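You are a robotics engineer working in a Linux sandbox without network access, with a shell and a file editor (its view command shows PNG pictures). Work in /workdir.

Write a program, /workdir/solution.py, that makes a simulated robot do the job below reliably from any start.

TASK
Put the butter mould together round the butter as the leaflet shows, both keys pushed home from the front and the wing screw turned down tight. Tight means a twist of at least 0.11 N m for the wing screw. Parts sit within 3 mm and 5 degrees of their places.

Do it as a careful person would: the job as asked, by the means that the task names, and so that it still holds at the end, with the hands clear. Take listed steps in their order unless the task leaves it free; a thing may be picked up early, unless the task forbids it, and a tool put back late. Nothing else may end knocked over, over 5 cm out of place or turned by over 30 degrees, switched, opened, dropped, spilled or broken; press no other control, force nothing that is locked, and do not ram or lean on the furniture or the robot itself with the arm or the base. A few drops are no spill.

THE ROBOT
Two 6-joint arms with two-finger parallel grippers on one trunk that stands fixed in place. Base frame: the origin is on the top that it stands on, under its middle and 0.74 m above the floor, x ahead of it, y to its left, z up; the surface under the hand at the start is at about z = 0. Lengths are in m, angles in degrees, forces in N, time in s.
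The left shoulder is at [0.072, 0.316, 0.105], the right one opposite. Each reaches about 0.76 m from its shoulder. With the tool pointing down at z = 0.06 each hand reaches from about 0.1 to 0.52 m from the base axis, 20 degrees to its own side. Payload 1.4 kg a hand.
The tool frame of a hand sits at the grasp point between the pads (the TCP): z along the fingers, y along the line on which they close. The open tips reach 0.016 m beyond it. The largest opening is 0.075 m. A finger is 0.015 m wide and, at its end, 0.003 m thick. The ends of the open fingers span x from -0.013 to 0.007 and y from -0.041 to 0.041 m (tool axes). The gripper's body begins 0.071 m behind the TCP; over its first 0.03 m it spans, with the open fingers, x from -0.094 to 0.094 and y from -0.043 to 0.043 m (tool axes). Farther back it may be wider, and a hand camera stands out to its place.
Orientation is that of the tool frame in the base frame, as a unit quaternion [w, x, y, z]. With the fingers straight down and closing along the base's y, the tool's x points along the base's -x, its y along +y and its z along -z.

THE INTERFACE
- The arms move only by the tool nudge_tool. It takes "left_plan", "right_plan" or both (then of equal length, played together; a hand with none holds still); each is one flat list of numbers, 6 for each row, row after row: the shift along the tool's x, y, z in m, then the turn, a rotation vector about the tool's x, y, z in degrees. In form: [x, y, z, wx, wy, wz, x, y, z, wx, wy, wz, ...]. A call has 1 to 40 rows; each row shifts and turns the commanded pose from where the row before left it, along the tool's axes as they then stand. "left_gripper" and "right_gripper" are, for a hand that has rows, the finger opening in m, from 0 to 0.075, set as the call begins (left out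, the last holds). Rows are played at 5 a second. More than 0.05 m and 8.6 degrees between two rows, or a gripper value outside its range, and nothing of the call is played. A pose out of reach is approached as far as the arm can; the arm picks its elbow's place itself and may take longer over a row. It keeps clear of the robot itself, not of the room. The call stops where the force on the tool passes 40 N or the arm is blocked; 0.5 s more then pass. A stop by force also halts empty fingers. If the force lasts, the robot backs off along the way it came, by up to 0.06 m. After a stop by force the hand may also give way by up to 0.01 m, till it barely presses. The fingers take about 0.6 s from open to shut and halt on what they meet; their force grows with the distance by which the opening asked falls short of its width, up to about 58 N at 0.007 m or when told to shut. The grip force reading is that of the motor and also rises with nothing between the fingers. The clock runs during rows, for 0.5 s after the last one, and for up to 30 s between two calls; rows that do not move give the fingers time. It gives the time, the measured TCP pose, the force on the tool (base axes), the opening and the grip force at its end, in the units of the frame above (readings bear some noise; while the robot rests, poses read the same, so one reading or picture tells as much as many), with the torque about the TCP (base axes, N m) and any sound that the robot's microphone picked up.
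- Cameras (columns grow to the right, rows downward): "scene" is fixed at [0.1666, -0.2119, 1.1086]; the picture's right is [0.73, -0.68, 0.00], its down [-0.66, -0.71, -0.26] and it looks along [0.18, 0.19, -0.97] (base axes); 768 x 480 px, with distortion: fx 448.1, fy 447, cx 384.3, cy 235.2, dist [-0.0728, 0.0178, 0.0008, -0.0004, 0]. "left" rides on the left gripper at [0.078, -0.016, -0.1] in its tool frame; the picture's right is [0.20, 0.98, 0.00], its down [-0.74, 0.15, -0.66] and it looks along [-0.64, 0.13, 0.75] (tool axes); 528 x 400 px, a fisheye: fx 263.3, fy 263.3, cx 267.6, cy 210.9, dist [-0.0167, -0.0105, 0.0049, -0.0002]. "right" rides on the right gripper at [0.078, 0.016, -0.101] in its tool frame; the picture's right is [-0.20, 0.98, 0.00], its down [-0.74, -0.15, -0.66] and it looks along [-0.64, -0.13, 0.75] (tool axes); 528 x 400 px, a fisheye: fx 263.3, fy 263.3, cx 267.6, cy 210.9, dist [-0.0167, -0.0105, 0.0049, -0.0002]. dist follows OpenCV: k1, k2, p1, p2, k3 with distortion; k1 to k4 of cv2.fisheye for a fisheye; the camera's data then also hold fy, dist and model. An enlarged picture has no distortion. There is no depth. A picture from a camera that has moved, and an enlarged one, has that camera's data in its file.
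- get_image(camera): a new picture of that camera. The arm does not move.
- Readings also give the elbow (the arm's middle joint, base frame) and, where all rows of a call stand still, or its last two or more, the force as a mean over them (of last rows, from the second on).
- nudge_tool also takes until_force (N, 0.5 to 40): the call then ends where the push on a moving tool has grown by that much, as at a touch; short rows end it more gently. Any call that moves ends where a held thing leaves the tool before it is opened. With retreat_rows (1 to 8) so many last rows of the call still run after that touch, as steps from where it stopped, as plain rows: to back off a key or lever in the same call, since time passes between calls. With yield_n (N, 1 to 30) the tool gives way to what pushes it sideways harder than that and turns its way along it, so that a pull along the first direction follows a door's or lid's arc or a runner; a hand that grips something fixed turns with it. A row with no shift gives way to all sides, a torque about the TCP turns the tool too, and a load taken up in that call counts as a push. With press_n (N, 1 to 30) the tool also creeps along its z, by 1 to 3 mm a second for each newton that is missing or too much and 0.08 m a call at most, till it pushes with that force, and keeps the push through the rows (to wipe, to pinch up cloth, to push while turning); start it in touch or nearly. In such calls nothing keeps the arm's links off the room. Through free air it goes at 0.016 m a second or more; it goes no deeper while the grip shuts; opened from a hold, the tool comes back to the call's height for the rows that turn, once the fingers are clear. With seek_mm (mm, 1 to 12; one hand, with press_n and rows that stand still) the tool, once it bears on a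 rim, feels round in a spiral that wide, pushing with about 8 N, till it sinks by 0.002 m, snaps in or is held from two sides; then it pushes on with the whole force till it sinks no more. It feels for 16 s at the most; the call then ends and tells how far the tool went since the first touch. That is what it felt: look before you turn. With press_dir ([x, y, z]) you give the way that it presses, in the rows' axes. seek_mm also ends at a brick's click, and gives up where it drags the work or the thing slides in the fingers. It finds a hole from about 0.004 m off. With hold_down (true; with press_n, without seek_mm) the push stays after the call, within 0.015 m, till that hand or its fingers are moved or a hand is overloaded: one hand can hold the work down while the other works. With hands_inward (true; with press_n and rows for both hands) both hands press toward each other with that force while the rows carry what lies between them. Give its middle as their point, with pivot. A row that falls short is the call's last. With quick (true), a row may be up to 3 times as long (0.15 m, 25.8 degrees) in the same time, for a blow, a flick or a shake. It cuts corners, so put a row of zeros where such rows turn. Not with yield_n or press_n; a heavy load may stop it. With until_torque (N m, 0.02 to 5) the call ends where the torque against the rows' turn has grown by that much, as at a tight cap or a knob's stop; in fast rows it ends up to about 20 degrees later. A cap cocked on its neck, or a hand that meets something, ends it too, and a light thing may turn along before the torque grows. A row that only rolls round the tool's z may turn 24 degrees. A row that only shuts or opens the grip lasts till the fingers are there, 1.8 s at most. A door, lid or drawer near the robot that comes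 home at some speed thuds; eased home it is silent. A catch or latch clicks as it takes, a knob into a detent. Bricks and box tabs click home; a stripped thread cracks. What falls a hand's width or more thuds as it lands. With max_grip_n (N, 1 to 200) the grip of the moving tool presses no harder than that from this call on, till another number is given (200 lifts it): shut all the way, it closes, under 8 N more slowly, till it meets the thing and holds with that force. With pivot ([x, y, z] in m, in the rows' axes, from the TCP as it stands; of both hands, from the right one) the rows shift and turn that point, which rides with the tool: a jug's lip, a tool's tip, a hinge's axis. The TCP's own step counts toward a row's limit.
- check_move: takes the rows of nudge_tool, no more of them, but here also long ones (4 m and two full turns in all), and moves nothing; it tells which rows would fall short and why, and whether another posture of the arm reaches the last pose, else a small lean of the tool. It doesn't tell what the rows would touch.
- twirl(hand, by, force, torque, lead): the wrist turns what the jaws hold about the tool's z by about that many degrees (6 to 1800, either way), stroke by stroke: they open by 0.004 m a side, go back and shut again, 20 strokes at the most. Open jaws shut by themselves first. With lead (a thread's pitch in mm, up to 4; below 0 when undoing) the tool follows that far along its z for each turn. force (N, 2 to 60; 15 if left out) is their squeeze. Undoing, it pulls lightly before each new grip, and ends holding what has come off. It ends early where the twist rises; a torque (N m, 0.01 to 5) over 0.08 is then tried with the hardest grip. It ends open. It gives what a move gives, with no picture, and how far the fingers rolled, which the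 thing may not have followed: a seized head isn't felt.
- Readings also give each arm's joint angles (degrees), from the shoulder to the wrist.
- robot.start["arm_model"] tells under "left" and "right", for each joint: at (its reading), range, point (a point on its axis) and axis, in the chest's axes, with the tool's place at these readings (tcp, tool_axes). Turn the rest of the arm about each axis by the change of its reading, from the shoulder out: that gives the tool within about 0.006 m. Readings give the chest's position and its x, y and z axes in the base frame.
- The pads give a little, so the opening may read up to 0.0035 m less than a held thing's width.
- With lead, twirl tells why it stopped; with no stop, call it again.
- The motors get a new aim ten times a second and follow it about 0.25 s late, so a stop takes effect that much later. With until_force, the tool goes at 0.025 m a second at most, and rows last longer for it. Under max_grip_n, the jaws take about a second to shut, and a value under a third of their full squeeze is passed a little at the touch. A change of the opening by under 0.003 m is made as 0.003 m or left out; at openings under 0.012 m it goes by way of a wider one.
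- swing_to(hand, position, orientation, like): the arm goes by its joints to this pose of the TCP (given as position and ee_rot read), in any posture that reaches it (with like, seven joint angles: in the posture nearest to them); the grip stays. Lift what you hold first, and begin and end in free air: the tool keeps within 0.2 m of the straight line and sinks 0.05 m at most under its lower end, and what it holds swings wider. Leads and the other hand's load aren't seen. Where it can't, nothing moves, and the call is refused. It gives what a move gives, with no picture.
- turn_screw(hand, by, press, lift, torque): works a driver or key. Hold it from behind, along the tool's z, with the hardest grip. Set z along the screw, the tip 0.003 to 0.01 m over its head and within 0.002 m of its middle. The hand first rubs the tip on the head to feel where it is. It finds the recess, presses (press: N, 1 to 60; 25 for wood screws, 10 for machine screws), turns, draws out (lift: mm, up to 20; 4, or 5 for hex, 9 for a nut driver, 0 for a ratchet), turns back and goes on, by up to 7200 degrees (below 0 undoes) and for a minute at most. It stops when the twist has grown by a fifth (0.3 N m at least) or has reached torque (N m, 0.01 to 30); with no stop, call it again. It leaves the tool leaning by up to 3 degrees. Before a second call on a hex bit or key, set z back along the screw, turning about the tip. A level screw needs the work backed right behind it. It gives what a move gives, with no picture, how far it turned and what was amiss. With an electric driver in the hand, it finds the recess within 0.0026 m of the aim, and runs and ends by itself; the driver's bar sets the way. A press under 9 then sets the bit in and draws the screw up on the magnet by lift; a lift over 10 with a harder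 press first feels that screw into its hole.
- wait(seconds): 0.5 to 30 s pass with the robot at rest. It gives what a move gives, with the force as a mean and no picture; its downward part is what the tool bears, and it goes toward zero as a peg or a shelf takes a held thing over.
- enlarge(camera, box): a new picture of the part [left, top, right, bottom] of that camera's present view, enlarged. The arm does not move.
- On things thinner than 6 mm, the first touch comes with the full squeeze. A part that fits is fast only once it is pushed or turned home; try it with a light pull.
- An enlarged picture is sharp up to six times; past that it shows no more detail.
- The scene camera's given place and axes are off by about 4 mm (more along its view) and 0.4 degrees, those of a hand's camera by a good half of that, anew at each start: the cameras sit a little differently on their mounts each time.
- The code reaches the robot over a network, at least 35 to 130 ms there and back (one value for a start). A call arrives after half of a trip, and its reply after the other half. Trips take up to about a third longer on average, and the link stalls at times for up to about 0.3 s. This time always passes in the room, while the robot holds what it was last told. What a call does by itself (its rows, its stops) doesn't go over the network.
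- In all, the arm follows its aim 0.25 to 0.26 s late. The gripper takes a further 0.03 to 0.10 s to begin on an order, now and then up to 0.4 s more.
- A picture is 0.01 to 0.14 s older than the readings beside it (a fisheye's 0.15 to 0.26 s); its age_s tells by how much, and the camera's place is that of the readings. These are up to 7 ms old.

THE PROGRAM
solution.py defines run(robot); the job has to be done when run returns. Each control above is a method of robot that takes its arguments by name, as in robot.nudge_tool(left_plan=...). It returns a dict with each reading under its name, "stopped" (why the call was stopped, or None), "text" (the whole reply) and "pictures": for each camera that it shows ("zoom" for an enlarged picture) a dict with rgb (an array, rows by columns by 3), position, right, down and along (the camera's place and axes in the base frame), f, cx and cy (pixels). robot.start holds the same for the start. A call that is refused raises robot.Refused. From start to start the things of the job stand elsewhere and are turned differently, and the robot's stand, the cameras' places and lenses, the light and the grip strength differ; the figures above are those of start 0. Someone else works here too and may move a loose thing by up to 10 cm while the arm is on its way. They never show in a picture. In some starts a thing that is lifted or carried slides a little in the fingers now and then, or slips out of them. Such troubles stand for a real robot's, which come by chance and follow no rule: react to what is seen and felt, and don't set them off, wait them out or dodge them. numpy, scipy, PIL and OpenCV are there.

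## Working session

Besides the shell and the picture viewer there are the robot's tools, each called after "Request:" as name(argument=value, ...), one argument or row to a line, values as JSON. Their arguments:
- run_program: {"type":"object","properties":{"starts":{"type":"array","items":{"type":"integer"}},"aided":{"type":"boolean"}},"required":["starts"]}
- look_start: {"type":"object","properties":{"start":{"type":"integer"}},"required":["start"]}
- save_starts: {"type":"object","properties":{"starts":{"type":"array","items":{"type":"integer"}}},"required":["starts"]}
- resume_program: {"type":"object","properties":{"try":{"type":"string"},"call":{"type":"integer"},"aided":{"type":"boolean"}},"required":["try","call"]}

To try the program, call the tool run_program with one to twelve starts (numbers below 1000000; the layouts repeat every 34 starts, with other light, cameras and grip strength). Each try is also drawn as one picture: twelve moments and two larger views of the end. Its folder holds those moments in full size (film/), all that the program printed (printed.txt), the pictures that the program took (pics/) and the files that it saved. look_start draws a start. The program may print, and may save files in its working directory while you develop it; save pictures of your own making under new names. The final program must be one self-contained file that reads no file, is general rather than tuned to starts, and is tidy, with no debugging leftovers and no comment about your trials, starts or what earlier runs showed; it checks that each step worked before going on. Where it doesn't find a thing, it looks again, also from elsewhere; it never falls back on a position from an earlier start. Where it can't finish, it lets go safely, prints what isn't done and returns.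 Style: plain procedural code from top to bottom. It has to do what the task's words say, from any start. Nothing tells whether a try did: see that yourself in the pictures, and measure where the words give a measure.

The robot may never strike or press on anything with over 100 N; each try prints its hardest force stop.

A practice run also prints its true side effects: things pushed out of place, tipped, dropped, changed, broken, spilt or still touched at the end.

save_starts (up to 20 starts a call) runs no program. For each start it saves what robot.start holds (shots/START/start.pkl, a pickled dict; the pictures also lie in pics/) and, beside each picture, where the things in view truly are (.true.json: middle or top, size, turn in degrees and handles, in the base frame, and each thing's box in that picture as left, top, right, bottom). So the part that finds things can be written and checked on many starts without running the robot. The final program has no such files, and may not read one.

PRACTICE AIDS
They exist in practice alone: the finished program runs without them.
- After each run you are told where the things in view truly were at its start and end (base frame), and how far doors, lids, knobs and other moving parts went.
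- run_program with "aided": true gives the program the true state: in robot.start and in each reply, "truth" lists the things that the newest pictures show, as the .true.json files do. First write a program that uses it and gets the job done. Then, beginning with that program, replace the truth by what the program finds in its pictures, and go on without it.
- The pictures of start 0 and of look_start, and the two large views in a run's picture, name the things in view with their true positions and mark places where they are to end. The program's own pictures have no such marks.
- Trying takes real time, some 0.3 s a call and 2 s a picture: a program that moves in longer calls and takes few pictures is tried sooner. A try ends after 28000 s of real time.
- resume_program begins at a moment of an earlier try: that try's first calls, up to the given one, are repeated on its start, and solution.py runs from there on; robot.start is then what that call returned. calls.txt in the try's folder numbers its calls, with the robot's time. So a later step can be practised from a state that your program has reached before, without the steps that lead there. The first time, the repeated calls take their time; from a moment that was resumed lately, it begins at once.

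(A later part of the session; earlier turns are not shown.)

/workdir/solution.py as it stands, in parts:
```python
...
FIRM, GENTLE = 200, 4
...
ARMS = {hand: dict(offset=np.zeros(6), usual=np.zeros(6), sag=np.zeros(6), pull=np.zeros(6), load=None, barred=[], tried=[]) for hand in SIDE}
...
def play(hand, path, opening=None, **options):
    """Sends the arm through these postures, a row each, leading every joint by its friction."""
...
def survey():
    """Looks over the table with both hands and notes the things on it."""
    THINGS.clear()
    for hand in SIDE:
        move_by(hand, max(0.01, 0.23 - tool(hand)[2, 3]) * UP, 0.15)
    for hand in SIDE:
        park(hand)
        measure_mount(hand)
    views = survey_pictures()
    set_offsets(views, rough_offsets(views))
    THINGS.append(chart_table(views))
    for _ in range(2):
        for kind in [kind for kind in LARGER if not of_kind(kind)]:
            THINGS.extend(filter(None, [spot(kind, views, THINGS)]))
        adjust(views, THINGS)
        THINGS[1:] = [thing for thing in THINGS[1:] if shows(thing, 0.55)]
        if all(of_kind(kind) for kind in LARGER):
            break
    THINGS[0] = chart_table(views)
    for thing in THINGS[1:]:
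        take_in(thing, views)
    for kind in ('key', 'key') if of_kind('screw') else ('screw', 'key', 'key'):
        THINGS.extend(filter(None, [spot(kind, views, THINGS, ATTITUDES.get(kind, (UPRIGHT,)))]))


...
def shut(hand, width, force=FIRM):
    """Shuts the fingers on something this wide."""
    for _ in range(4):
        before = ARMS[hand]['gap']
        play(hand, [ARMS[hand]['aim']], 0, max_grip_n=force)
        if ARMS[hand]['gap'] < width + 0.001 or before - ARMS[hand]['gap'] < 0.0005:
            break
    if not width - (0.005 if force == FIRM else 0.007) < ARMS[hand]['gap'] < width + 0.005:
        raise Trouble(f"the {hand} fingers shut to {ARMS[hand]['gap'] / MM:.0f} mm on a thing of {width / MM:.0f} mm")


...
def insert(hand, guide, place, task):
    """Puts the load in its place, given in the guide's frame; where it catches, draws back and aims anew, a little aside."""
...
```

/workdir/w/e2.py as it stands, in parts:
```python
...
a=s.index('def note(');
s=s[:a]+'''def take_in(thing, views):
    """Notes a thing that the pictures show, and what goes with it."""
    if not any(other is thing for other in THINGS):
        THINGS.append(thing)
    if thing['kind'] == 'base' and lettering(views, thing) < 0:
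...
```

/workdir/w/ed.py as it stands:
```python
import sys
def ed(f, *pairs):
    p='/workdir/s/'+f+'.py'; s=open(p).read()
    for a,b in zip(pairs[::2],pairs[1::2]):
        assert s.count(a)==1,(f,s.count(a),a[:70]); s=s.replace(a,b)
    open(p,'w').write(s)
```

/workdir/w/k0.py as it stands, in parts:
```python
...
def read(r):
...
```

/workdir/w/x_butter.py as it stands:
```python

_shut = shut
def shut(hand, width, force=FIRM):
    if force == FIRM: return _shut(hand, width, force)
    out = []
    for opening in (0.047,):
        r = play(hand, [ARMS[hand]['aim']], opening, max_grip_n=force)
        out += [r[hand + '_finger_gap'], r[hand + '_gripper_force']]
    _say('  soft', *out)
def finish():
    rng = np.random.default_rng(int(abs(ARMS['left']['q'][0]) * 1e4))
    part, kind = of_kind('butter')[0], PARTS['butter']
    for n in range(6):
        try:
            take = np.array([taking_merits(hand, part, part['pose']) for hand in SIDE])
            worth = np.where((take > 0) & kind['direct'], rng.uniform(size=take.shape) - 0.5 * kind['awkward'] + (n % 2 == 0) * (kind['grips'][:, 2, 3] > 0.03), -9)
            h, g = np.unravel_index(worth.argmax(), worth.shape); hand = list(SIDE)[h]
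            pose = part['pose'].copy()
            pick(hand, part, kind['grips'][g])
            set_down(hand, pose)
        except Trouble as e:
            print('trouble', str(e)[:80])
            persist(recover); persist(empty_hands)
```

View /workdir/w/a.png

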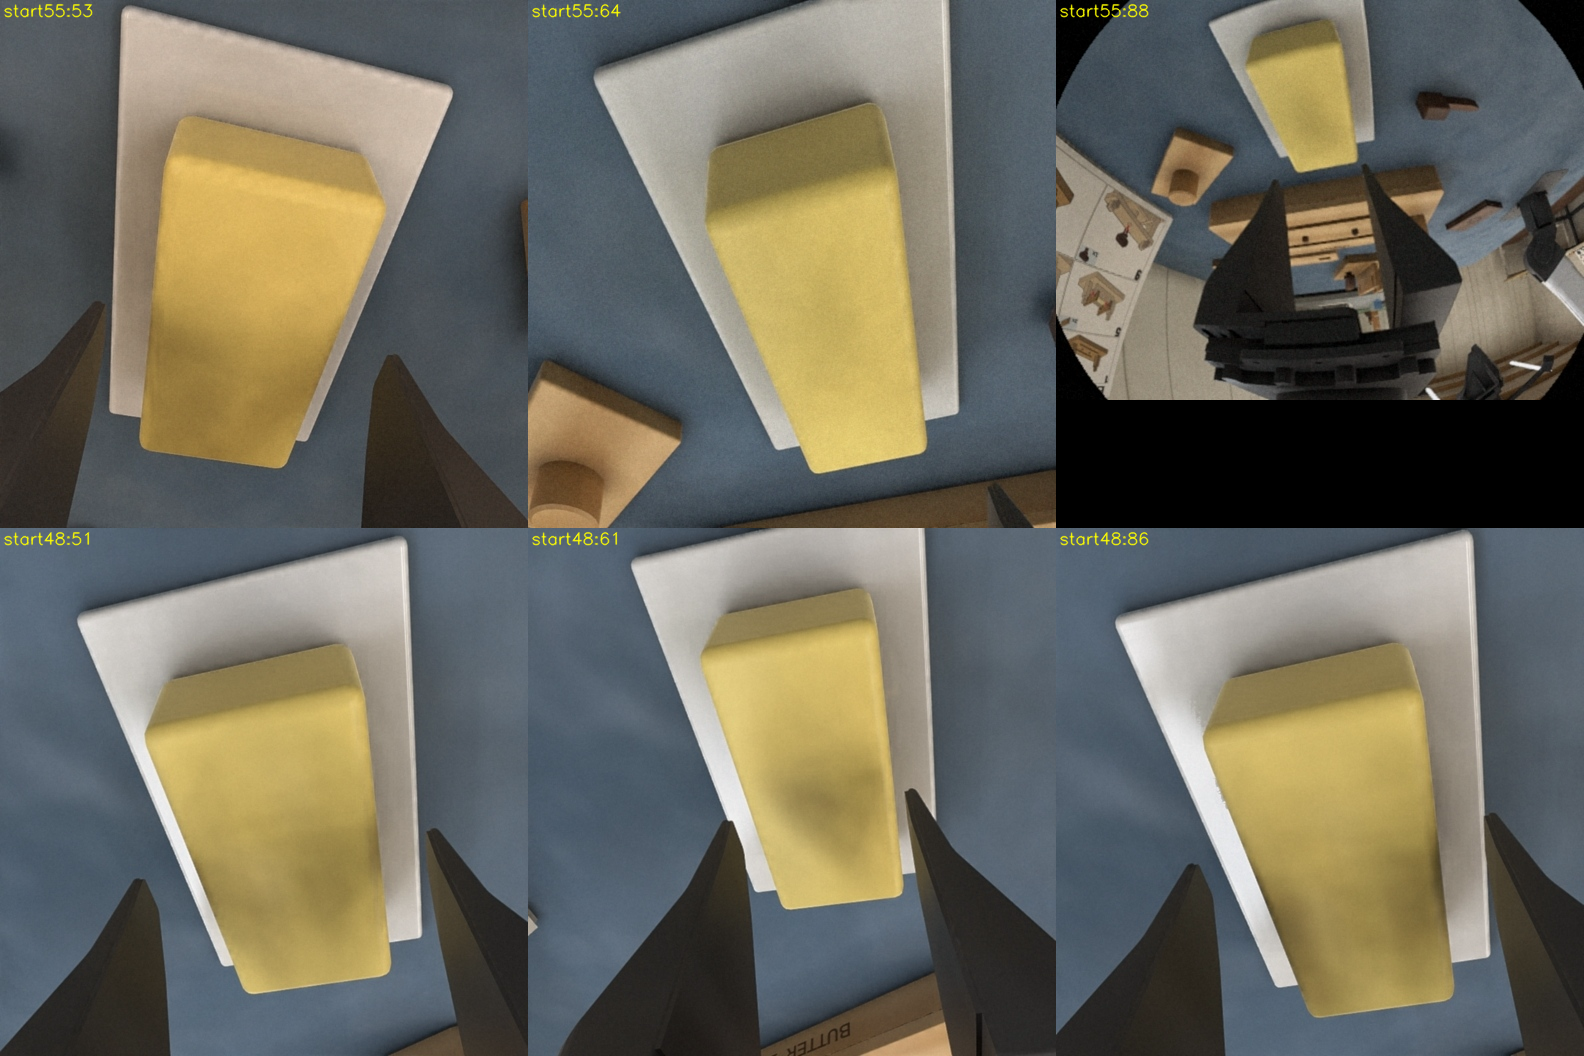

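```bash
cd /workdir; for r in runs/063_*; do echo $r; grep -h "soft" $r/trace.txt | cut -c12-60 | tr '\n' '|'; echo; done; grep -h "pick\|soft" runs/063_start53/trace.txt | cut -c1-100
```

```text
runs/063_start27
 0.0502 0.6 0.056 0.0 0.0473 6.1| 0.0505 0.0 0.0563 0.1 0.0484 3.3| 0.0502 0.3 0.0563 0.1 0.0476 5.3| 0.0505 0.1 0.0557 0.1 0.0473 6.8| 0.0516 0.1 0.0554 0.1 0.0473 6.3|
runs/063_start35
 0.05 0.6 0.0561 0.0 0.0476 6.1| 0.0507 0.1 0.0564 0.0 0.0483 3.5| 0.0503 0.1 0.0564 0.0 0.0476 4.8| 0.0496 0.6 0.0558 0.0 0.0479 4.6| 0.05 0.2 0.0558 0.0 0.0473 6.0|
runs/063_start48
 0.0509 0.1 0.056 0.2 0.0475 5.7| 0.05 0.6 0.0562 0.0 0.0473 6.0| 0.0515 0.2 0.0565 0.1 0.0479 5.1| 0.0504 0.1 0.0563 0.0 0.0477 5.0| 0.0499 1.2 0.056 0.0 0.0473 6.0|
runs/063_start53
 0.0515 0.3 0.0564 0.1 0.0477 4.6| 0.0505 0.2 0.0555 0.0 0.0477 5.3| 0.0508 0.2 0.0558 0.0 0.0471 6.8| 0.0502 0.1 0.0561 0.0 0.0474 5.6| 0.0515 0.0 0.0555 0.0 0.0446 12.9|
runs/063_start57
 0.0513 0.0 0.0562 0.1 0.0475 5.3| 0.0517 0.1 0.0555 0.0 0.0479 4.5| 0.0498 0.4 0.0559 0.2 0.0475 6.2| 0.0513 0.1 0.0562 0.0 0.0475 4.5| 0.0505 0.2 0.0555 0.1 0.0471 7.1|
runs/063_start59
 0.0511 0.1 0.0561 0.0 0.0475 6.1| 0.0515 0.2 0.0566 0.0 0.0477 5.2| 0.0498 0.2 0.0559 0.1 0.0479 4.6| 0.0501 0.7 0.056 0.0 0.0479 4.0| 0.0498 0.0 0.056 0.1 0.0475 6.6|
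runs/063_start82
 0.05 0.8 0.0561 0.0 0.0476 5.4| 0.0513 0.0 0.0564 0.1 0.0479 4.8| 0.0496 0.2 0.0558 0.0 0.0473 6.1| 0.0513 0.1 0.0564 0.2 0.0476 6.1| 0.0496 0.6 0.0558 0.0 0.0476 6.7|
runs/063_start85
 0.0501 0.3 0.0561 0.0 0.048 4.1| 0.0501 0.2 0.0561 0.0 0.048 4.4| 0.051 0.0 0.0559 0.0 0.0474 6.3| 0.0516 0.1 0.0556 0.0 0.0471 6.5| 0.0512 0.0 0.0563 0.1 0.0474 5.5|
  38 pick right butter (422.0,-131.5,5.0,-90.6) grip [-9.  0. 32.] tilt 0 lean 0  up [0. 0. 1.]
  58   soft 0.0515 0.3 0.0564 0.1 0.0477 4.6
  72 pick right butter (423.0,-131.6,5.0,-90.5) grip [ 0.  0. 23.] tilt 8 lean 0  up [0. 0. 1.]
  83   soft 0.0505 0.2 0.0555 0.0 0.0477 5.3
 101 pick right butter (421.5,-132.9,5.0,-90.6) grip [-9.  0. 32.] tilt 0 lean 0  up [0. 0. 1.]
 112   soft 0.0508 0.2 0.0558 0.0 0.0471 6.8
 126 pick right butter (419.1,-133.2,5.0,-91.3) grip [ 0.  0. 23.] tilt 0 lean 0  up [0. 0. 1.]
 143   soft 0.0502 0.1 0.0561 0.0 0.0474 5.6
 157 pick right butter (418.1,-133.1,5.0,-91.2) grip [ 9.  0. 32.] tilt -3 lean 0  up [0. 0. 1.]
 174   soft 0.0515 0.0 0.0555 0.0 0.0446 12.9
```

```bash
cd /workdir; python3 - <<'E'
import sys; sys.path.insert(0,'w')
from ed import ed
ed('j_moves', '''    """Shuts the fingers on something this wide."""
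''', '''    """Shuts the fingers on something this wide; a soft thing is first nudged square between them, so that both pads meet it at once."""
    for opening in (width + 0.001, width + 0.0062) if force == GENTLE else ():
        play(hand, [ARMS[hand]['aim']], opening, max_grip_n=force)
''')
s=open('/workdir/w/x_butter.py').read()
s=s[s.index('def finish'):].replace("range(6)","range(2)").replace("(n % 2 == 0) * ","")
open('/workdir/w/x_butter.py','w').write('\n'+s)
E
./mk; cat w/x_butter.py >> solution.py; python3 -m py_compile solution.py
```

```text
(no output)
```

Request:
run_program(
  starts=[55,78,81,36,52,54,56,49,53,48],
)

```text
start 55: the program ran to its end; ended at 122 s after 85 calls; force stops 0; side effects: none; picture: runs/065_start55/film.png
truly, at the start (base frame, m): mould base middle [0.425, 0.203, 0.078], turned 179.0 degrees; pattern block middle [0.19, 0.315, 0.006], turned -120.0 degrees; block of butter middle [0.405, 0.015, 0.021], turned -90.0 degrees; pressing block middle [0.532, 0.065, 0.017], turned -144.0 degrees; long side middle [0.352, 0.549, 0.037], turned -107.0 degrees; end board middle [0.275, 0.573, 0.033], turned -107.0 degrees; wooden key middle [0.306, 0.046, 0.009], turned 80.0 degrees; long side middle [0.39, 0.537, 0.037], turned -107.0 degrees; end board middle [0.314, 0.561, 0.033], turned -107.0 degrees; wooden key middle [0.336, -0.151, 0.009], turned 103.0 degrees; bridge bar middle [0.561, 0.374, 0.008], turned 178.0 degrees; wing screw middle [0.43, 0.524, 0.032], turned -107.0 degrees; drying block middle [0.353, 0.548, 0.01], turned -107.0 degrees; butter slab middle [0.405, 0.015, 0.003], turned -90.0 degrees; leaflet middle [0.716, -0.063, 0.133], turned -89.0 degrees
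truly, at the end (base frame, m): mould base middle [0.356, 0.188, 0.078], turned -178.0 degrees; pattern block middle [0.19, 0.315, 0.006], turned -120.0 degrees; block of butter middle [0.405, 0.013, 0.021], turned -91.0 degrees; pressing block middle [0.532, 0.065, 0.017], turned -144.0 degrees; long side middle [0.352, 0.549, 0.037], turned -107.0 degrees; end board middle [0.275, 0.573, 0.033], turned -107.0 degrees; wooden key middle [0.306, 0.046, 0.009], turned 80.0 degrees; long side middle [0.39, 0.537, 0.037], turned -107.0 degrees; end board middle [0.314, 0.561, 0.033], turned -107.0 degrees; wooden key middle [0.336, -0.151, 0.009], turned 103.0 degrees; bridge bar middle [0.561, 0.374, 0.008], turned 178.0 degrees; wing screw middle [0.43, 0.524, 0.032], turned -107.0 degrees; drying block middle [0.353, 0.548, 0.01], turned -107.0 degrees
trouble the base is not where it was
calls 86 real s 148 cpu 15 rss 416

start 78: the program ran to its end; ended at 135 s after 105 calls; force stops 0; side effects: none; picture: runs/065_start78/film.png
truly, at the start (base frame, m): mould base middle [0.239, 0.051, 0.078], turned 71.0 degrees; pattern block middle [0.268, -0.186, 0.006], turned 158.0 degrees; block of butter middle [0.423, -0.122, 0.021], turned -86.0 degrees; pressing block middle [0.41, -0.328, 0.017], turned 92.0 degrees; long side middle [0.371, 0.363, 0.037], turned -109.0 degrees; end board middle [0.296, 0.39, 0.033], turned -109.0 degrees; wooden key middle [0.144, -0.233, 0.009], turned 9.0 degrees; long side middle [0.409, 0.35, 0.037], turned -109.0 degrees; end board middle [0.333, 0.377, 0.033], turned -109.0 degrees; wooden key middle [0.209, -0.361, 0.009], turned 150.0 degrees; bridge bar middle [0.522, 0.051, 0.008], turned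 95.0 degrees; wing screw middle [0.393, 0.168, 0.013], turned -19.0 degrees; drying block middle [0.372, 0.363, 0.01], turned -109.0 degrees; butter slab middle [0.423, -0.122, 0.003], turned -86.0 degrees; leaflet middle [0.703, -0.256, 0.133], turned -93.0 degrees
truly, at the end (base frame, m): mould base middle [0.239, 0.051, 0.078], turned 71.0 degrees; pattern block middle [0.268, -0.186, 0.006], turned 158.0 degrees; block of butter middle [0.423, -0.125, 0.021], turned -86.0 degrees; pressing block middle [0.41, -0.328, 0.017], turned 92.0 degrees; long side middle [0.371, 0.363, 0.037], turned -109.0 degrees; end board middle [0.296, 0.39, 0.033], turned -109.0 degrees; wooden key middle [0.144, -0.233, 0.009], turned 9.0 degrees; long side middle [0.409, 0.35, 0.037], turned -109.0 degrees; end board middle [0.333, 0.377, 0.033], turned -109.0 degrees; wooden key middle [0.209, -0.361, 0.009], turned 150.0 degrees; bridge bar middle [0.522, 0.051, 0.008], turned 95.0 degrees; wing screw middle [0.393, 0.168, 0.013], turned -19.0 degrees; drying block middle [0.372, 0.363, 0.01], turned -109.0 degrees; butter slab middle [0.423, -0.122, 0.003], turned -86.0 degrees
calls 106 real s 178 cpu 18 rss 426

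start 81: the program ran to its end; ended at 137 s after 111 calls; force stops 0; side effects: none; picture: runs/065_start81/film.png
truly, at the start (base frame, m): mould base middle [0.477, 0.284, 0.078], turned -16.0 degrees; pattern block middle [0.395, -0.247, 0.006], turned 14.0 degrees; block of butter middle [0.403, -0.039, 0.021], turned -87.0 degrees; pressing block middle [0.518, -0.003, 0.017], turned 58.0 degrees; long side middle [0.317, 0.517, 0.037], turned -82.0 degrees; end board middle [0.238, 0.505, 0.033], turned -82.0 degrees; wooden key middle [0.283, -0.016, 0.009], turned 145.0 degrees; long side middle [0.357, 0.522, 0.037], turned -82.0 degrees; end board middle [0.278, 0.511, 0.033], turned -82.0 degrees; wooden key middle [0.387, -0.15, 0.009], turned -175.0 degrees; bridge bar middle [0.189, 0.187, 0.008], turned 90.0 degrees; wing screw middle [0.398, 0.528, 0.032], turned -82.0 degrees; drying block middle [0.319, 0.517, 0.01], turned -82.0 degrees; butter slab middle [0.387, -0.017, 0.003], turned -69.0 degrees; leaflet middle [0.708, -0.056, 0.133], turned -93.0 degrees
truly, at the end (base frame, m): mould base middle [0.477, 0.284, 0.078], turned -16.0 degrees; pattern block middle [0.395, -0.247, 0.006], turned 14.0 degrees; block of butter middle [0.405, -0.04, 0.021], turned -88.0 degrees; pressing block middle [0.518, -0.003, 0.017], turned 58.0 degrees; long side middle [0.317, 0.517, 0.037], turned -82.0 degrees; end board middle [0.238, 0.505, 0.033], turned -82.0 degrees; wooden key middle [0.283, -0.016, 0.009], turned 145.0 degrees; long side middle [0.357, 0.522, 0.037], turned -82.0 degrees; end board middle [0.278, 0.511, 0.033], turned -82.0 degrees; wooden key middle [0.387, -0.15, 0.009], turned -175.0 degrees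; bridge bar middle [0.189, 0.187, 0.008], turned 90.0 degrees; wing screw middle [0.398, 0.528, 0.032], turned -82.0 degrees; drying block middle [0.319, 0.517, 0.01], turned -82.0 degrees
calls 112 real s 188 cpu 20 rss 422

start 36: the program ran to its end; ended at 131 s after 104 calls; force stops 0; side effects: none; picture: runs/065_start36/film.png
truly, at the start (base frame, m): mould base middle [0.439, 0.104, 0.078], turned -88.0 degrees; pattern block middle [0.189, -0.073, 0.006], turned -22.0 degrees; block of butter middle [0.434, -0.198, 0.021], turned -115.0 degrees; pressing block middle [0.596, 0.067, 0.017], turned 26.0 degrees; long side middle [0.418, 0.413, 0.037], turned -70.0 degrees; end board middle [0.343, 0.385, 0.033], turned -70.0 degrees; wooden key middle [0.287, -0.247, 0.009], turned -102.0 degrees; long side middle [0.455, 0.427, 0.037], turned -70.0 degrees; end board middle [0.38, 0.399, 0.033], turned -70.0 degrees; wooden key middle [0.358, -0.39, 0.009], turned 43.0 degrees; bridge bar middle [0.182, 0.174, 0.008], turned -80.0 degrees; wing screw middle [0.495, 0.441, 0.032], turned -70.0 degrees; drying block middle [0.419, 0.413, 0.01], turned -70.0 degrees; butter slab middle [0.446, -0.156, 0.003], turned -103.0 degrees; leaflet middle [0.661, -0.263, 0.133], turned -82.0 degrees
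truly, at the end (base frame, m): mould base middle [0.439, 0.104, 0.078], turned -88.0 degrees; pattern block middle [0.189, -0.073, 0.006], turned -22.0 degrees; block of butter middle [0.436, -0.199, 0.021], turned -116.0 degrees; pressing block middle [0.596, 0.067, 0.017], turned 26.0 degrees; long side middle [0.418, 0.413, 0.037], turned -70.0 degrees; end board middle [0.343, 0.385, 0.033], turned -70.0 degrees; wooden key middle [0.287, -0.247, 0.009], turned -102.0 degrees; long side middle [0.455, 0.427, 0.037], turned -70.0 degrees; end board middle [0.38, 0.399, 0.033], turned -70.0 degrees; wooden key middle [0.358, -0.39, 0.009], turned 43.0 degrees; bridge bar middle [0.182, 0.174, 0.008], turned -80.0 degrees; wing screw middle [0.495, 0.441, 0.032], turned -70.0 degrees; drying block middle [0.419, 0.413, 0.01], turned -70.0 degrees; butter slab middle [0.446, -0.156, 0.003], turned -103.0 degrees
calls 105 real s 169 cpu 16 rss 426

start 52: the program ran to its end; ended at 131 s after 110 calls; force stops 0; side effects: none; picture: runs/065_start52/film.png
truly, at the start (base frame, m): mould base middle [0.497, 0.334, 0.078], turned -2.0 degrees; pattern block middle [0.214, 0.036, 0.006], turned 109.0 degrees; block of butter middle [0.377, 0.047, 0.021], turned -80.0 degrees; pressing block middle [0.405, -0.109, 0.017], turned -173.0 degrees; long side middle [0.292, 0.525, 0.037], turned -87.0 degrees; end board middle [0.212, 0.521, 0.033], turned -87.0 degrees; wooden key middle [0.255, -0.058, 0.009], turned -96.0 degrees; long side middle [0.332, 0.526, 0.037], turned -87.0 degrees; end board middle [0.252, 0.523, 0.033], turned -87.0 degrees; wooden key middle [0.289, -0.211, 0.009], turned 54.0 degrees; bridge bar middle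 [0.204, 0.261, 0.008], turned 118.0 degrees; wing screw middle [0.405, 0.195, 0.013], turned 47.0 degrees; butter slab middle [0.377, 0.047, 0.003], turned -80.0 degrees; leaflet middle [0.585, -0.083, 0.133], turned -94.0 degrees; drying block middle [0.293, 0.525, 0.01], turned -87.0 degrees
truly, at the end (base frame, m): mould base middle [0.497, 0.334, 0.078], turned -2.0 degrees; pattern block middle [0.214, 0.036, 0.006], turned 109.0 degrees; block of butter middle [0.374, 0.05, 0.021], turned -80.0 degrees; pressing block middle [0.405, -0.109, 0.017], turned -173.0 degrees; long side middle [0.292, 0.525, 0.037], turned -87.0 degrees; end board middle [0.212, 0.521, 0.033], turned -87.0 degrees; wooden key middle [0.255, -0.058, 0.009], turned -96.0 degrees; long side middle [0.332, 0.526, 0.037], turned -87.0 degrees; end board middle [0.252, 0.523, 0.033], turned -87.0 degrees; wooden key middle [0.289, -0.211, 0.009], turned 54.0 degrees; bridge bar middle [0.204, 0.261, 0.008], turned 118.0 degrees; wing screw middle [0.405, 0.195, 0.013], turned 47.0 degrees; drying block middle [0.293, 0.525, 0.01], turned -87.0 degrees; butter slab middle [0.377, 0.047, 0.003], turned -80.0 degrees
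calls 111 real s 170 cpu 18 rss 424

start 54: the program ran to its end; ended at 136 s after 117 calls; force stops 0; side effects: none; picture: runs/065_start54/film.png
truly, at the start (base frame, m): mould base middle [0.446, 0.222, 0.078], turned 177.0 degrees; pattern block middle [0.195, 0.21, 0.006], turned 129.0 degrees; block of butter middle [0.272, -0.099, 0.021], turned 167.0 degrees; pressing block middle [0.412, -0.12, 0.017], turned -144.0 degrees; long side middle [0.411, 0.452, 0.037], turned -114.0 degrees; end board middle [0.338, 0.484, 0.033], turned -114.0 degrees; wooden key middle [0.157, -0.196, 0.009], turned -128.0 degrees; long side middle [0.447, 0.436, 0.037], turned -114.0 degrees; end board middle [0.374, 0.468, 0.033], turned -114.0 degrees; wooden key middle [0.267, -0.26, 0.009], turned 95.0 degrees; bridge bar middle [0.337, 0.044, 0.008], turned 172.0 degrees; wing screw middle [0.486, 0.419, 0.032], turned -114.0 degrees; drying block middle [0.412, 0.451, 0.01], turned -114.0 degrees; butter slab middle [0.291, -0.097, 0.003], turned -95.0 degrees; leaflet middle [0.593, -0.121, 0.133], turned -89.0 degrees
truly, at the end (base frame, m): mould base middle [0.446, 0.222, 0.078], turned 177.0 degrees; pattern block middle [0.195, 0.21, 0.006], turned 129.0 degrees; block of butter middle [0.271, -0.099, 0.021], turned 166.0 degrees; pressing block middle [0.412, -0.12, 0.017], turned -144.0 degrees; long side middle [0.411, 0.452, 0.037], turned -114.0 degrees; end board middle [0.338, 0.484, 0.033], turned -114.0 degrees; wooden key middle [0.157, -0.196, 0.009], turned -128.0 degrees; long side middle [0.447, 0.436, 0.037], turned -114.0 degrees; end board middle [0.374, 0.468, 0.033], turned -114.0 degrees; wooden key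 middle [0.267, -0.26, 0.009], turned 95.0 degrees; bridge bar middle [0.337, 0.044, 0.008], turned 172.0 degrees; wing screw middle [0.486, 0.419, 0.032], turned -114.0 degrees; drying block middle [0.412, 0.451, 0.01], turned -114.0 degrees; butter slab middle [0.291, -0.097, 0.003], turned -95.0 degrees
calls 118 real s 194 cpu 21 rss 434

start 56: the program ran to its end; ended at 137 s after 104 calls; force stops 0; side effects: none; picture: runs/065_start56/film.png
truly, at the start (base frame, m): mould base middle [0.517, 0.242, 0.078], turned 1.0 degrees; pattern block middle [0.187, 0.233, 0.006], turned -52.0 degrees; block of butter middle [0.396, -0.098, 0.021], turned -87.0 degrees; pressing block middle [0.539, 0.063, 0.017], turned 92.0 degrees; long side middle [0.311, 0.429, 0.037], turned -89.0 degrees; end board middle [0.231, 0.428, 0.033], turned -89.0 degrees; wooden key middle [0.262, -0.031, 0.009], turned 132.0 degrees; long side middle [0.351, 0.43, 0.037], turned -89.0 degrees; end board middle [0.271, 0.429, 0.033], turned -89.0 degrees; wooden key middle [0.22, -0.166, 0.009], turned 83.0 degrees; bridge bar middle [0.245, 0.09, 0.008], turned -166.0 degrees; wing screw middle [0.442, 0.103, 0.013], turned 110.0 degrees; drying block middle [0.312, 0.429, 0.01], turned -89.0 degrees; butter slab middle [0.396, -0.098, 0.003], turned -87.0 degrees; leaflet middle [0.708, -0.159, 0.133], turned -90.0 degrees
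truly, at the end (base frame, m): mould base middle [0.517, 0.242, 0.078], turned 1.0 degrees; pattern block middle [0.187, 0.233, 0.006], turned -52.0 degrees; block of butter middle [0.396, -0.1, 0.021], turned -88.0 degrees; pressing block middle [0.539, 0.063, 0.017], turned 92.0 degrees; long side middle [0.311, 0.429, 0.037], turned -89.0 degrees; end board middle [0.231, 0.428, 0.033], turned -89.0 degrees; wooden key middle [0.262, -0.031, 0.009], turned 132.0 degrees; long side middle [0.351, 0.43, 0.037], turned -89.0 degrees; end board middle [0.271, 0.429, 0.033], turned -89.0 degrees; bridge bar middle [0.245, 0.09, 0.008], turned -166.0 degrees; wing screw middle [0.442, 0.103, 0.013], turned 110.0 degrees; drying block middle [0.312, 0.429, 0.01], turned -89.0 degrees; butter slab middle [0.396, -0.098, 0.003], turned -87.0 degrees
calls 105 real s 196 cpu 22 rss 425

start 49: the program ran to its end; ended at 138 s after 107 calls; force stops 0; side effects: none; picture: runs/065_start49/film.png
truly, at the start (base frame, m): mould base middle [0.445, 0.181, 0.078], turned -95.0 degrees; pattern block middle [0.231, 0.005, 0.006], turned -111.0 degrees; block of butter middle [0.405, -0.085, 0.021], turned -90.0 degrees; pressing block middle [0.509, -0.141, 0.017], turned 5.0 degrees; long side middle [0.434, 0.45, 0.037], turned -106.0 degrees; end board middle [0.357, 0.471, 0.033], turned -106.0 degrees; wooden key middle [0.237, -0.1, 0.009], turned 75.0 degrees; long side middle [0.473, 0.439, 0.037], turned -106.0 degrees; end board middle [0.396, 0.46, 0.033], turned -106.0 degrees; wooden key middle [0.354, -0.224, 0.009], turned -106.0 degrees; bridge bar middle [0.174, 0.17, 0.008], turned -171.0 degrees; wing screw middle [0.513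, 0.427, 0.032], turned -106.0 degrees; drying block middle [0.436, 0.449, 0.01], turned -106.0 degrees; butter slab middle [0.405, -0.085, 0.003], turned -90.0 degrees; leaflet middle [0.686, -0.17, 0.133], turned -87.0 degrees
truly, at the end (base frame, m): mould base middle [0.445, 0.181, 0.078], turned -95.0 degrees; pattern block middle [0.231, 0.005, 0.006], turned -111.0 degrees; block of butter middle [0.408, -0.087, 0.021], turned -90.0 degrees; pressing block middle [0.509, -0.141, 0.017], turned 5.0 degrees; long side middle [0.434, 0.45, 0.037], turned -106.0 degrees; end board middle [0.357, 0.471, 0.033], turned -106.0 degrees; wooden key middle [0.237, -0.1, 0.009], turned 75.0 degrees; long side middle [0.473, 0.439, 0.037], turned -106.0 degrees; end board middle [0.396, 0.46, 0.033], turned -106.0 degrees; wooden key middle [0.354, -0.224, 0.009], turned -106.0 degrees; bridge bar middle [0.174, 0.17, 0.008], turned -171.0 degrees; wing screw middle [0.513, 0.427, 0.032], turned -106.0 degrees; drying block middle [0.436, 0.449, 0.01], turned -106.0 degrees; butter slab middle [0.405, -0.085, 0.003], turned -90.0 degrees
calls 108 real s 194 cpu 21 rss 425

start 53: the program ran to its end; ended at 131 s after 104 calls; force stops 0; side effects: none; picture: runs/065_start53/film.png
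truly, at the start (base frame, m): mould base middle [0.461, 0.206, 0.078], turned 5.0 degrees; pattern block middle [0.495, -0.071, 0.006], turned -85.0 degrees; block of butter middle [0.415, -0.13, 0.021], turned 90.0 degrees; pressing block middle [0.479, -0.233, 0.017], turned 171.0 degrees; long side middle [0.4, 0.443, 0.037], turned -115.0 degrees; end board middle [0.328, 0.477, 0.033], turned -115.0 degrees; wooden key middle [0.369, -0.219, 0.009], turned 121.0 degrees; long side middle [0.436, 0.426, 0.037], turned -115.0 degrees; end board middle [0.364, 0.46, 0.033], turned -115.0 degrees; wooden key middle [0.25, -0.235, 0.009], turned -178.0 degrees; bridge bar middle [0.177, 0.006, 0.008], turned 53.0 degrees; wing screw middle [0.474, 0.409, 0.032], turned -115.0 degrees; drying block middle [0.401, 0.443, 0.01], turned -115.0 degrees; butter slab middle [0.406, -0.081, 0.003], turned -93.0 degrees; leaflet middle [0.709, -0.11, 0.133], turned -85.0 degrees
truly, at the end (base frame, m): mould base middle [0.461, 0.206, 0.078], turned 5.0 degrees; pattern block middle [0.495, -0.071, 0.006], turned -85.0 degrees; block of butter middle [0.415, -0.131, 0.021], turned 90.0 degrees; pressing block middle [0.479, -0.233, 0.017], turned 171.0 degrees; long side middle [0.4, 0.443, 0.037], turned -115.0 degrees; end board middle [0.328, 0.477, 0.033], turned -115.0 degrees; wooden key middle [0.369, -0.219, 0.009], turned 121.0 degrees; long side middle [0.436, 0.426, 0.037], turned -115.0 degrees; end board middle [0.364, 0.46, 0.033], turned -115.0 degrees; wooden key middle [0.25, -0.235, 0.009], turned -178.0 degrees; bridge bar middle [0.177, 0.006, 0.008], turned 53.0 degrees; wing screw middle [0.474, 0.409, 0.032], turned -115.0 degrees; drying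 block middle [0.401, 0.443, 0.01], turned -115.0 degrees; butter slab middle [0.406, -0.081, 0.003], turned -93.0 degrees
calls 105 real s 174 cpu 18 rss 426

start 48: the program ran to its end; ended at 130 s after 98 calls; force stops 0; side effects: none; picture: runs/065_start48/film.png
truly, at the start (base frame, m): mould base middle [0.464, 0.195, 0.078], turned 20.0 degrees; pattern block middle [0.274, -0.072, 0.006], turned -87.0 degrees; block of butter middle [0.408, -0.049, 0.021], turned -100.0 degrees; pressing block middle [0.414, -0.252, 0.017], turned -153.0 degrees; long side middle [0.343, 0.457, 0.037], turned -99.0 degrees; end board middle [0.264, 0.469, 0.033], turned -99.0 degrees; wooden key middle [0.276, -0.199, 0.009], turned 161.0 degrees; long side middle [0.383, 0.451, 0.037], turned -99.0 degrees; end board middle [0.304, 0.463, 0.033], turned -99.0 degrees; wooden key middle [0.342, -0.335, 0.009], turned 63.0 degrees; bridge bar middle [0.19, 0.1, 0.008], turned 43.0 degrees; wing screw middle [0.424, 0.445, 0.032], turned -99.0 degrees; drying block middle [0.345, 0.457, 0.01], turned -99.0 degrees; leaflet middle [0.625, -0.229, 0.133], turned -99.0 degrees; butter slab middle [0.408, -0.049, 0.003], turned -100.0 degrees
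truly, at the end (base frame, m): mould base middle [0.464, 0.195, 0.078], turned 20.0 degrees; pattern block middle [0.274, -0.072, 0.006], turned -87.0 degrees; block of butter middle [0.407, -0.051, 0.021], turned -100.0 degrees; pressing block middle [0.414, -0.252, 0.017], turned -153.0 degrees; long side middle [0.343, 0.457, 0.037], turned -99.0 degrees; end board middle [0.264, 0.469, 0.033], turned -99.0 degrees; wooden key middle [0.276, -0.199, 0.009], turned 161.0 degrees; long side middle [0.383, 0.451, 0.037], turned -99.0 degrees; end board middle [0.304, 0.463, 0.033], turned -99.0 degrees; wooden key middle [0.342, -0.335, 0.009], turned 63.0 degrees; bridge bar middle [0.19, 0.1, 0.008], turned 43.0 degrees; wing screw middle [0.424, 0.445, 0.032], turned -99.0 degrees; drying block middle [0.345, 0.457, 0.01], turned -99.0 degrees; butter slab middle [0.408, -0.049, 0.003], turned -100.0 degrees
calls 99 real s 189 cpu 20 rss 426
```

```bash
cd /workdir; python3 w/t92.py 065 | cut -c1-95
```

```text
065_ 49 r z  5.0 g -13.   0.  31. t   0 l  0 dt 1.1 first 47.2/10.5 min 46.7 maxF 10.5 dp [ 0. 
065_ 81 r z  5.0 g -13.   0.  31. t   0 l  0 dt 1.2 first 47.2/9.8 min 46.8 maxF 9.8 dp [0. 0. 
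065_ 56 r z  5.0 g     9.  0. 32. t  -3 l  0 dt 1.2 first 47.5/7.3 min 47.4 maxF 7.3 dp [0. 0. 
065_ 49 r z  5.0 g    -9.  0. 32. t   0 l  0 dt 1.2 first 47.5/6.8 min 47.4 maxF 6.9 dp [0. 0. 
065_ 36 r z  5.0 g    -9.  0. 32. t   0 l  0 dt 1.6 first 47.5/6.0 min 47.5 maxF 6.9 dp [ 0. -0
065_ 56 r z  5.0 g     9.  0. 32. t   0 l  0 dt 1.2 first 47.7/6.5 min 47.6 maxF 6.8 dp [ 0.  0
065_ 36 r z  5.0 g -13.   0.  31. t   0 l  0 dt 1.2 first 47.5/6.6 min 47.5 maxF 6.8 dp [-0.  1
065_ 52 l z  5.0 g    -9.  0. 32. t  -3 l  0 dt 1.2 first 47.3/6.3 min 47.3 maxF 6.6 dp [-1. -1
065_ 53 r z  5.0 g     9.  0. 32. t  -3 l  0 dt 1.4 first 47.4/6.5 min 47.4 maxF 6.5 dp [-0.  0
065_ 48 r z  5.0 g    -9.  0. 32. t  -3 l  0 dt 1.3 first 47.3/5.7 min 47.3 maxF 6.5 dp [0. 0. 
065_ 81 r z  5.0 g -13.   0.  31. t  -3 l  0 dt 1.4 first 47.6/6.2 min 47.6 maxF 6.4 dp [-0.  0
065_ 78 r z  5.0 g     9.  0. 32. t  -3 l  0 dt 1.2 first 47.5/6.3 min 47.5 maxF 6.3 dp [ 0. -0
065_ 54 l z  5.0 g -13.   0.  31. t   0 l  0 dt 1.1 first 47.4/5.9 min 47.4 maxF 6.1 dp [ 0. -0
065_ 55 r z  5.0 g     9.  0. 32. t  -3 l  0 dt 1.1 first 47.6/5.4 min 47.6 maxF 5.7 dp [-0.  0
065_ 52 l z  5.0 g -13.   0.  31. t  -3 l  0 dt 1.4 first 47.6/5.2 min 47.6 maxF 5.7 dp [-0. -0
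065_ 54 l z  5.0 g    -9.  0. 32. t  -3 l  0 dt 1.3 first 47.6/5.0 min 47.6 maxF 5.3 dp [0. 0. 
065_ 78 r z  5.0 g     9.  0. 32. t  -3 l  0 dt 1.4 first 47.7/4.9 min 47.7 maxF 5.0 dp [ 0. -0
065_ 48 r z  5.0 g -13.   0.  31. t   0 l  0 dt 1.4 first 48.1/4.2 min 47.9 maxF 4.7 dp [ 0.  0
065_ 53 r z  5.0 g     9.  0. 32. t   0 l  0 dt 1.2 first 48.0/3.4 min 48.0 maxF 4.3 dp [0. 0. 
```

```bash
cd /workdir; cp -r s s_065; ./mk final; wc solution.py; grep -n "print(\|open(\|import \|pickle\|truth\|time\.\|TODO\|debug\|trial\|start [0-9]" solution.py | cut -c1-200; echo; grep -n "#" solution.py | grep -v "# -----" | cut -c1-220; echo; sed -n 1,30p solution.py; awk '{ if (length($0)>160) n++ } END {print n, "lines over 160"}' solution.py
```

```text
  2684  17972 138758 solution.py
1:from itertools import product
3:import cv2
4:import numpy as np
5:from scipy.optimize import least_squares
6:from scipy.sparse import coo_matrix
7:from scipy.sparse.csgraph import dijkstra
8:from scipy.spatial.transform import Rotation
1114:    """The last rows into a posture: every joint comes the same way each time, so it stops alike each time."""
2672:            print('While withdrawing:', trouble)
2683:        print(f"Stopped because {trouble}. Not done: {', '.join(left) or 'the last check of the screw and the keys'}.")

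307:COLOURS = {  # log red/green, log green/blue and log brightness, each against the table's: mean and spread
914:SPARE_GRIPS = {  # for a part that has fallen; the other hand then takes it over
1835:    spare[16:, spare[:16].max(0) > 12 * DEG] = 0  # tilted grips serve only where upright ones run out of reach
1838:    nodes = np.arange(33 * len(poses), dtype=np.int32).reshape(33, -1)  # a row for each grip and hand, and a last one for the base by itself
1963:        move_by(hand, 0.005 * UP, 0.012)  # a light grip settles anew as it takes the weight
2302:TWISTS = dict(free=[0.09], calm=12, stiff=0)  # torque readings of the free-running screw; degrees turned since the last twist, and against a firm one

from itertools import product

import cv2
import numpy as np
from scipy.optimize import least_squares
from scipy.sparse import coo_matrix
from scipy.sparse.csgraph import dijkstra
from scipy.spatial.transform import Rotation

DEG = np.pi / 180
MM = 0.001


# ---------------------------------------------------------------- poses (4 x 4 matrices, or stacks of them)

def shift(x=0.0, y=0.0, z=0.0):
    T = np.zeros(np.broadcast(x, y, z).shape + (4, 4)) + np.eye(4)
    T[..., 0, 3], T[..., 1, 3], T[..., 2, 3] = x, y, z
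    return T


def turn(axis, angle):
    i, j = {'x': (1, 2), 'y': (2, 0), 'z': (0, 1)}[axis]
    c, s = np.cos(angle), np.sin(angle)
    T = np.zeros(np.shape(angle) + (4, 4)) + np.eye(4)
    T[..., i, i], T[..., i, j], T[..., j, i], T[..., j, j] = c, -s, s, c
    return T


def flat(x, y, yaw):
8 lines over 160
```

```bash
cd /workdir; python3 - <<'E'
import ast,re
src=open('solution.py').read(); tree=ast.parse(src)
names=[n.name for n in tree.body if isinstance(n,(ast.FunctionDef,ast.ClassDef))]
for n in tree.body:
    if isinstance(n,ast.Assign):
        for t in n.targets:
            names+=[x.id for x in ast.walk(t) if isinstance(x,ast.Name)]
used={}
for x in ast.walk(tree):
    if isinstance(x,ast.Name) and isinstance(x.ctx,ast.Load): used[x.id]=used.get(x.id,0)+1
print('unused:',[n for n in names if n not in used])
print('dups:',[n for n in set(names) if names.count(n)>1])
for f in ast.walk(tree):
    if isinstance(f,ast.FunctionDef):
        loads={x.id for x in ast.walk(f) if isinstance(x,ast.Name) and isinstance(x.ctx,ast.Load)}
        st={x.id for x in ast.walk(f) if isinstance(x,ast.Name) and isinstance(x.ctx,ast.Store)}|{a.arg for a in f.args.args}
        u=[s for s in st-loads if s!='_']
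        if u: print(f.name,u)
E
sed -n 150,190p s/k_recover.py
```

```text
unused: ['run']
dups: ['WALLS']
chart_table ['count']

def find_lost():
    for thing in THINGS * 2:
        if thing.get('lost'):
            refind(thing)
            del thing['lost']


def recover():
    """Gets the hands clear and finds what is lost."""
    for hand, arm in ARMS.items():
        part = arm['load']
        if part:
            play(hand, [arm['aim']] * 3)
            if arm['gap'] < max(arm['grip']['width'] - 0.007, 0.003):
                part.update(lost=True, pose=level(tool(hand) @ arm['held']), squeezed=1)
                arm['load'] = None
        if tool(hand)[2, 3] < 0.19:
            if not arm['load']:
                set_fingers(hand, min(0.075, arm['gap'] + 0.012))
            draw_back(hand)
            lift_clear(hand, 0.2 - tool(hand)[2, 3])
    find_lost()
    for hand, arm in ARMS.items():
        part = arm['load']
        if part and part['doubts'] > 1:
            set_down(hand, *spot_for_load(hand))
            part['lost'] = True
            find_lost()


def persist(action, *arguments):
    """Does a thing; after a trouble, recovers and tries again."""
    for attempt in range(8):
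        try:
            if attempt:
                recover()
            return action(*arguments)
        except (Trouble, ROBOT['robot'].Refused) as trouble:
            last = trouble
    raise Trouble(str(last))
```

```bash
cd /workdir; grep -n "def chart_table" -A14 s/g_survey.py; grep -n "^WALLS" s/*.py | cut -c1-160; head -12 s/a_geo.py
```

```text
s/e_clear.py:36:WALLS = {kind: np.array([walls_of(pr) for pr in body['prisms']]) for kind, body in SHAPES.items()}
s/e_clear.py:37:WALLS['butter'] = np.array([walls_of(prism(rect(95, 50), 0, 35.5))])
from itertools import product

import cv2
import numpy as np
from scipy.optimize import least_squares
from scipy.sparse import coo_matrix
from scipy.sparse.csgraph import dijkstra
from scipy.spatial.transform import Rotation

DEG = np.pi / 180
MM = 0.001
```

```bash
cd /workdir; grep -n "def chart_table" -A22 s/*.py | cut -c1-190; python3 - <<'E'
import sys; sys.path.insert(0,'w')
from ed import ed
ed('a_geo', 'from itertools import product\n', '''"""Puts the butter mould together round the butter, pushes both keys home and turns the wing screw tight.

The hand cameras survey the table, and models of the parts are fitted to the edges in their pictures. The base is slid to where an
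arm can reach all of it. Each part is then fetched, steered into its place by sight, let go and checked; what has slipped, fallen or
been moved is looked for again."""

from itertools import product
''')
E
```

```text
s/d_find.py:119:def chart_table(views):
s/d_find.py-120-    """Charts how far each spot lies inside the table's edge, and returns the leaflet, whose foot covers a strip of it."""
s/d_find.py-121-    seen = [pixels(view, CELLS) for view in views]
s/d_find.py-122-    blue = np.max([lookup(colours(view)['table'], uv) * in_picture(view, uv) for view, uv in zip(views, seen)], 0) > 0.7
s/d_find.py-123-    count, labels, stats, _ = cv2.connectedComponentsWithStats(cv2.morphologyEx(np.uint8(blue), cv2.MORPH_OPEN, np.ones((3, 3))))
s/d_find.py-124-    top = np.zeros(blue.shape, np.uint8)
s/d_find.py-125-    cv2.fillConvexPoly(top, cv2.convexHull(cv2.findNonZero(np.uint8(labels == 1 + stats[1:, cv2.CC_STAT_AREA].argmax()))), 1)
s/d_find.py-126-    TABLE['inland'] = cv2.distanceTransform(top, cv2.DIST_L2, 3) * CELL
s/d_find.py-127-    along, deep = grid(np.linspace(-200, 200, 17), (-88, -70))
s/d_find.py-128-    strips = [np.c_[along, deep], np.c_[along, -193 - deep]] + [np.c_[np.full(3, end), (-88, -75, -62)] for end in (-222, 222)]
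s/d_find.py-129-    x, y, yaw = grid(np.arange(0.45, 0.85, 0.008), np.arange(-0.6, 0.6, 0.015), np.arange(-115, -64, 4) * DEG)
s/d_find.py-130-    poses = flat(x, y, yaw)
s/d_find.py-131-    foot, front, left, right = (on_map(blue, apply(poses, np.c_[strip, 0 * strip[:, 0]] * MM)).mean(1) for strip in strips)
s/d_find.py-132-    score = front - foot + 0.25 * (left + right)
s/d_find.py-133-    return dict(kind='leaflet', pose=poses[score.argmax()])
```

```bash
cd /workdir; sed -i 's/    count, labels, stats, _ = cv2.conn/    _, labels, stats, _ = cv2.conn/' s/d_find.py; ./mk final; md5sum solution.py; cp solution.py w/final_066.py; grep -c "_L\[" solution.py
```

```text
e50b40001964120e58462acd49a52b37  solution.py
0
```

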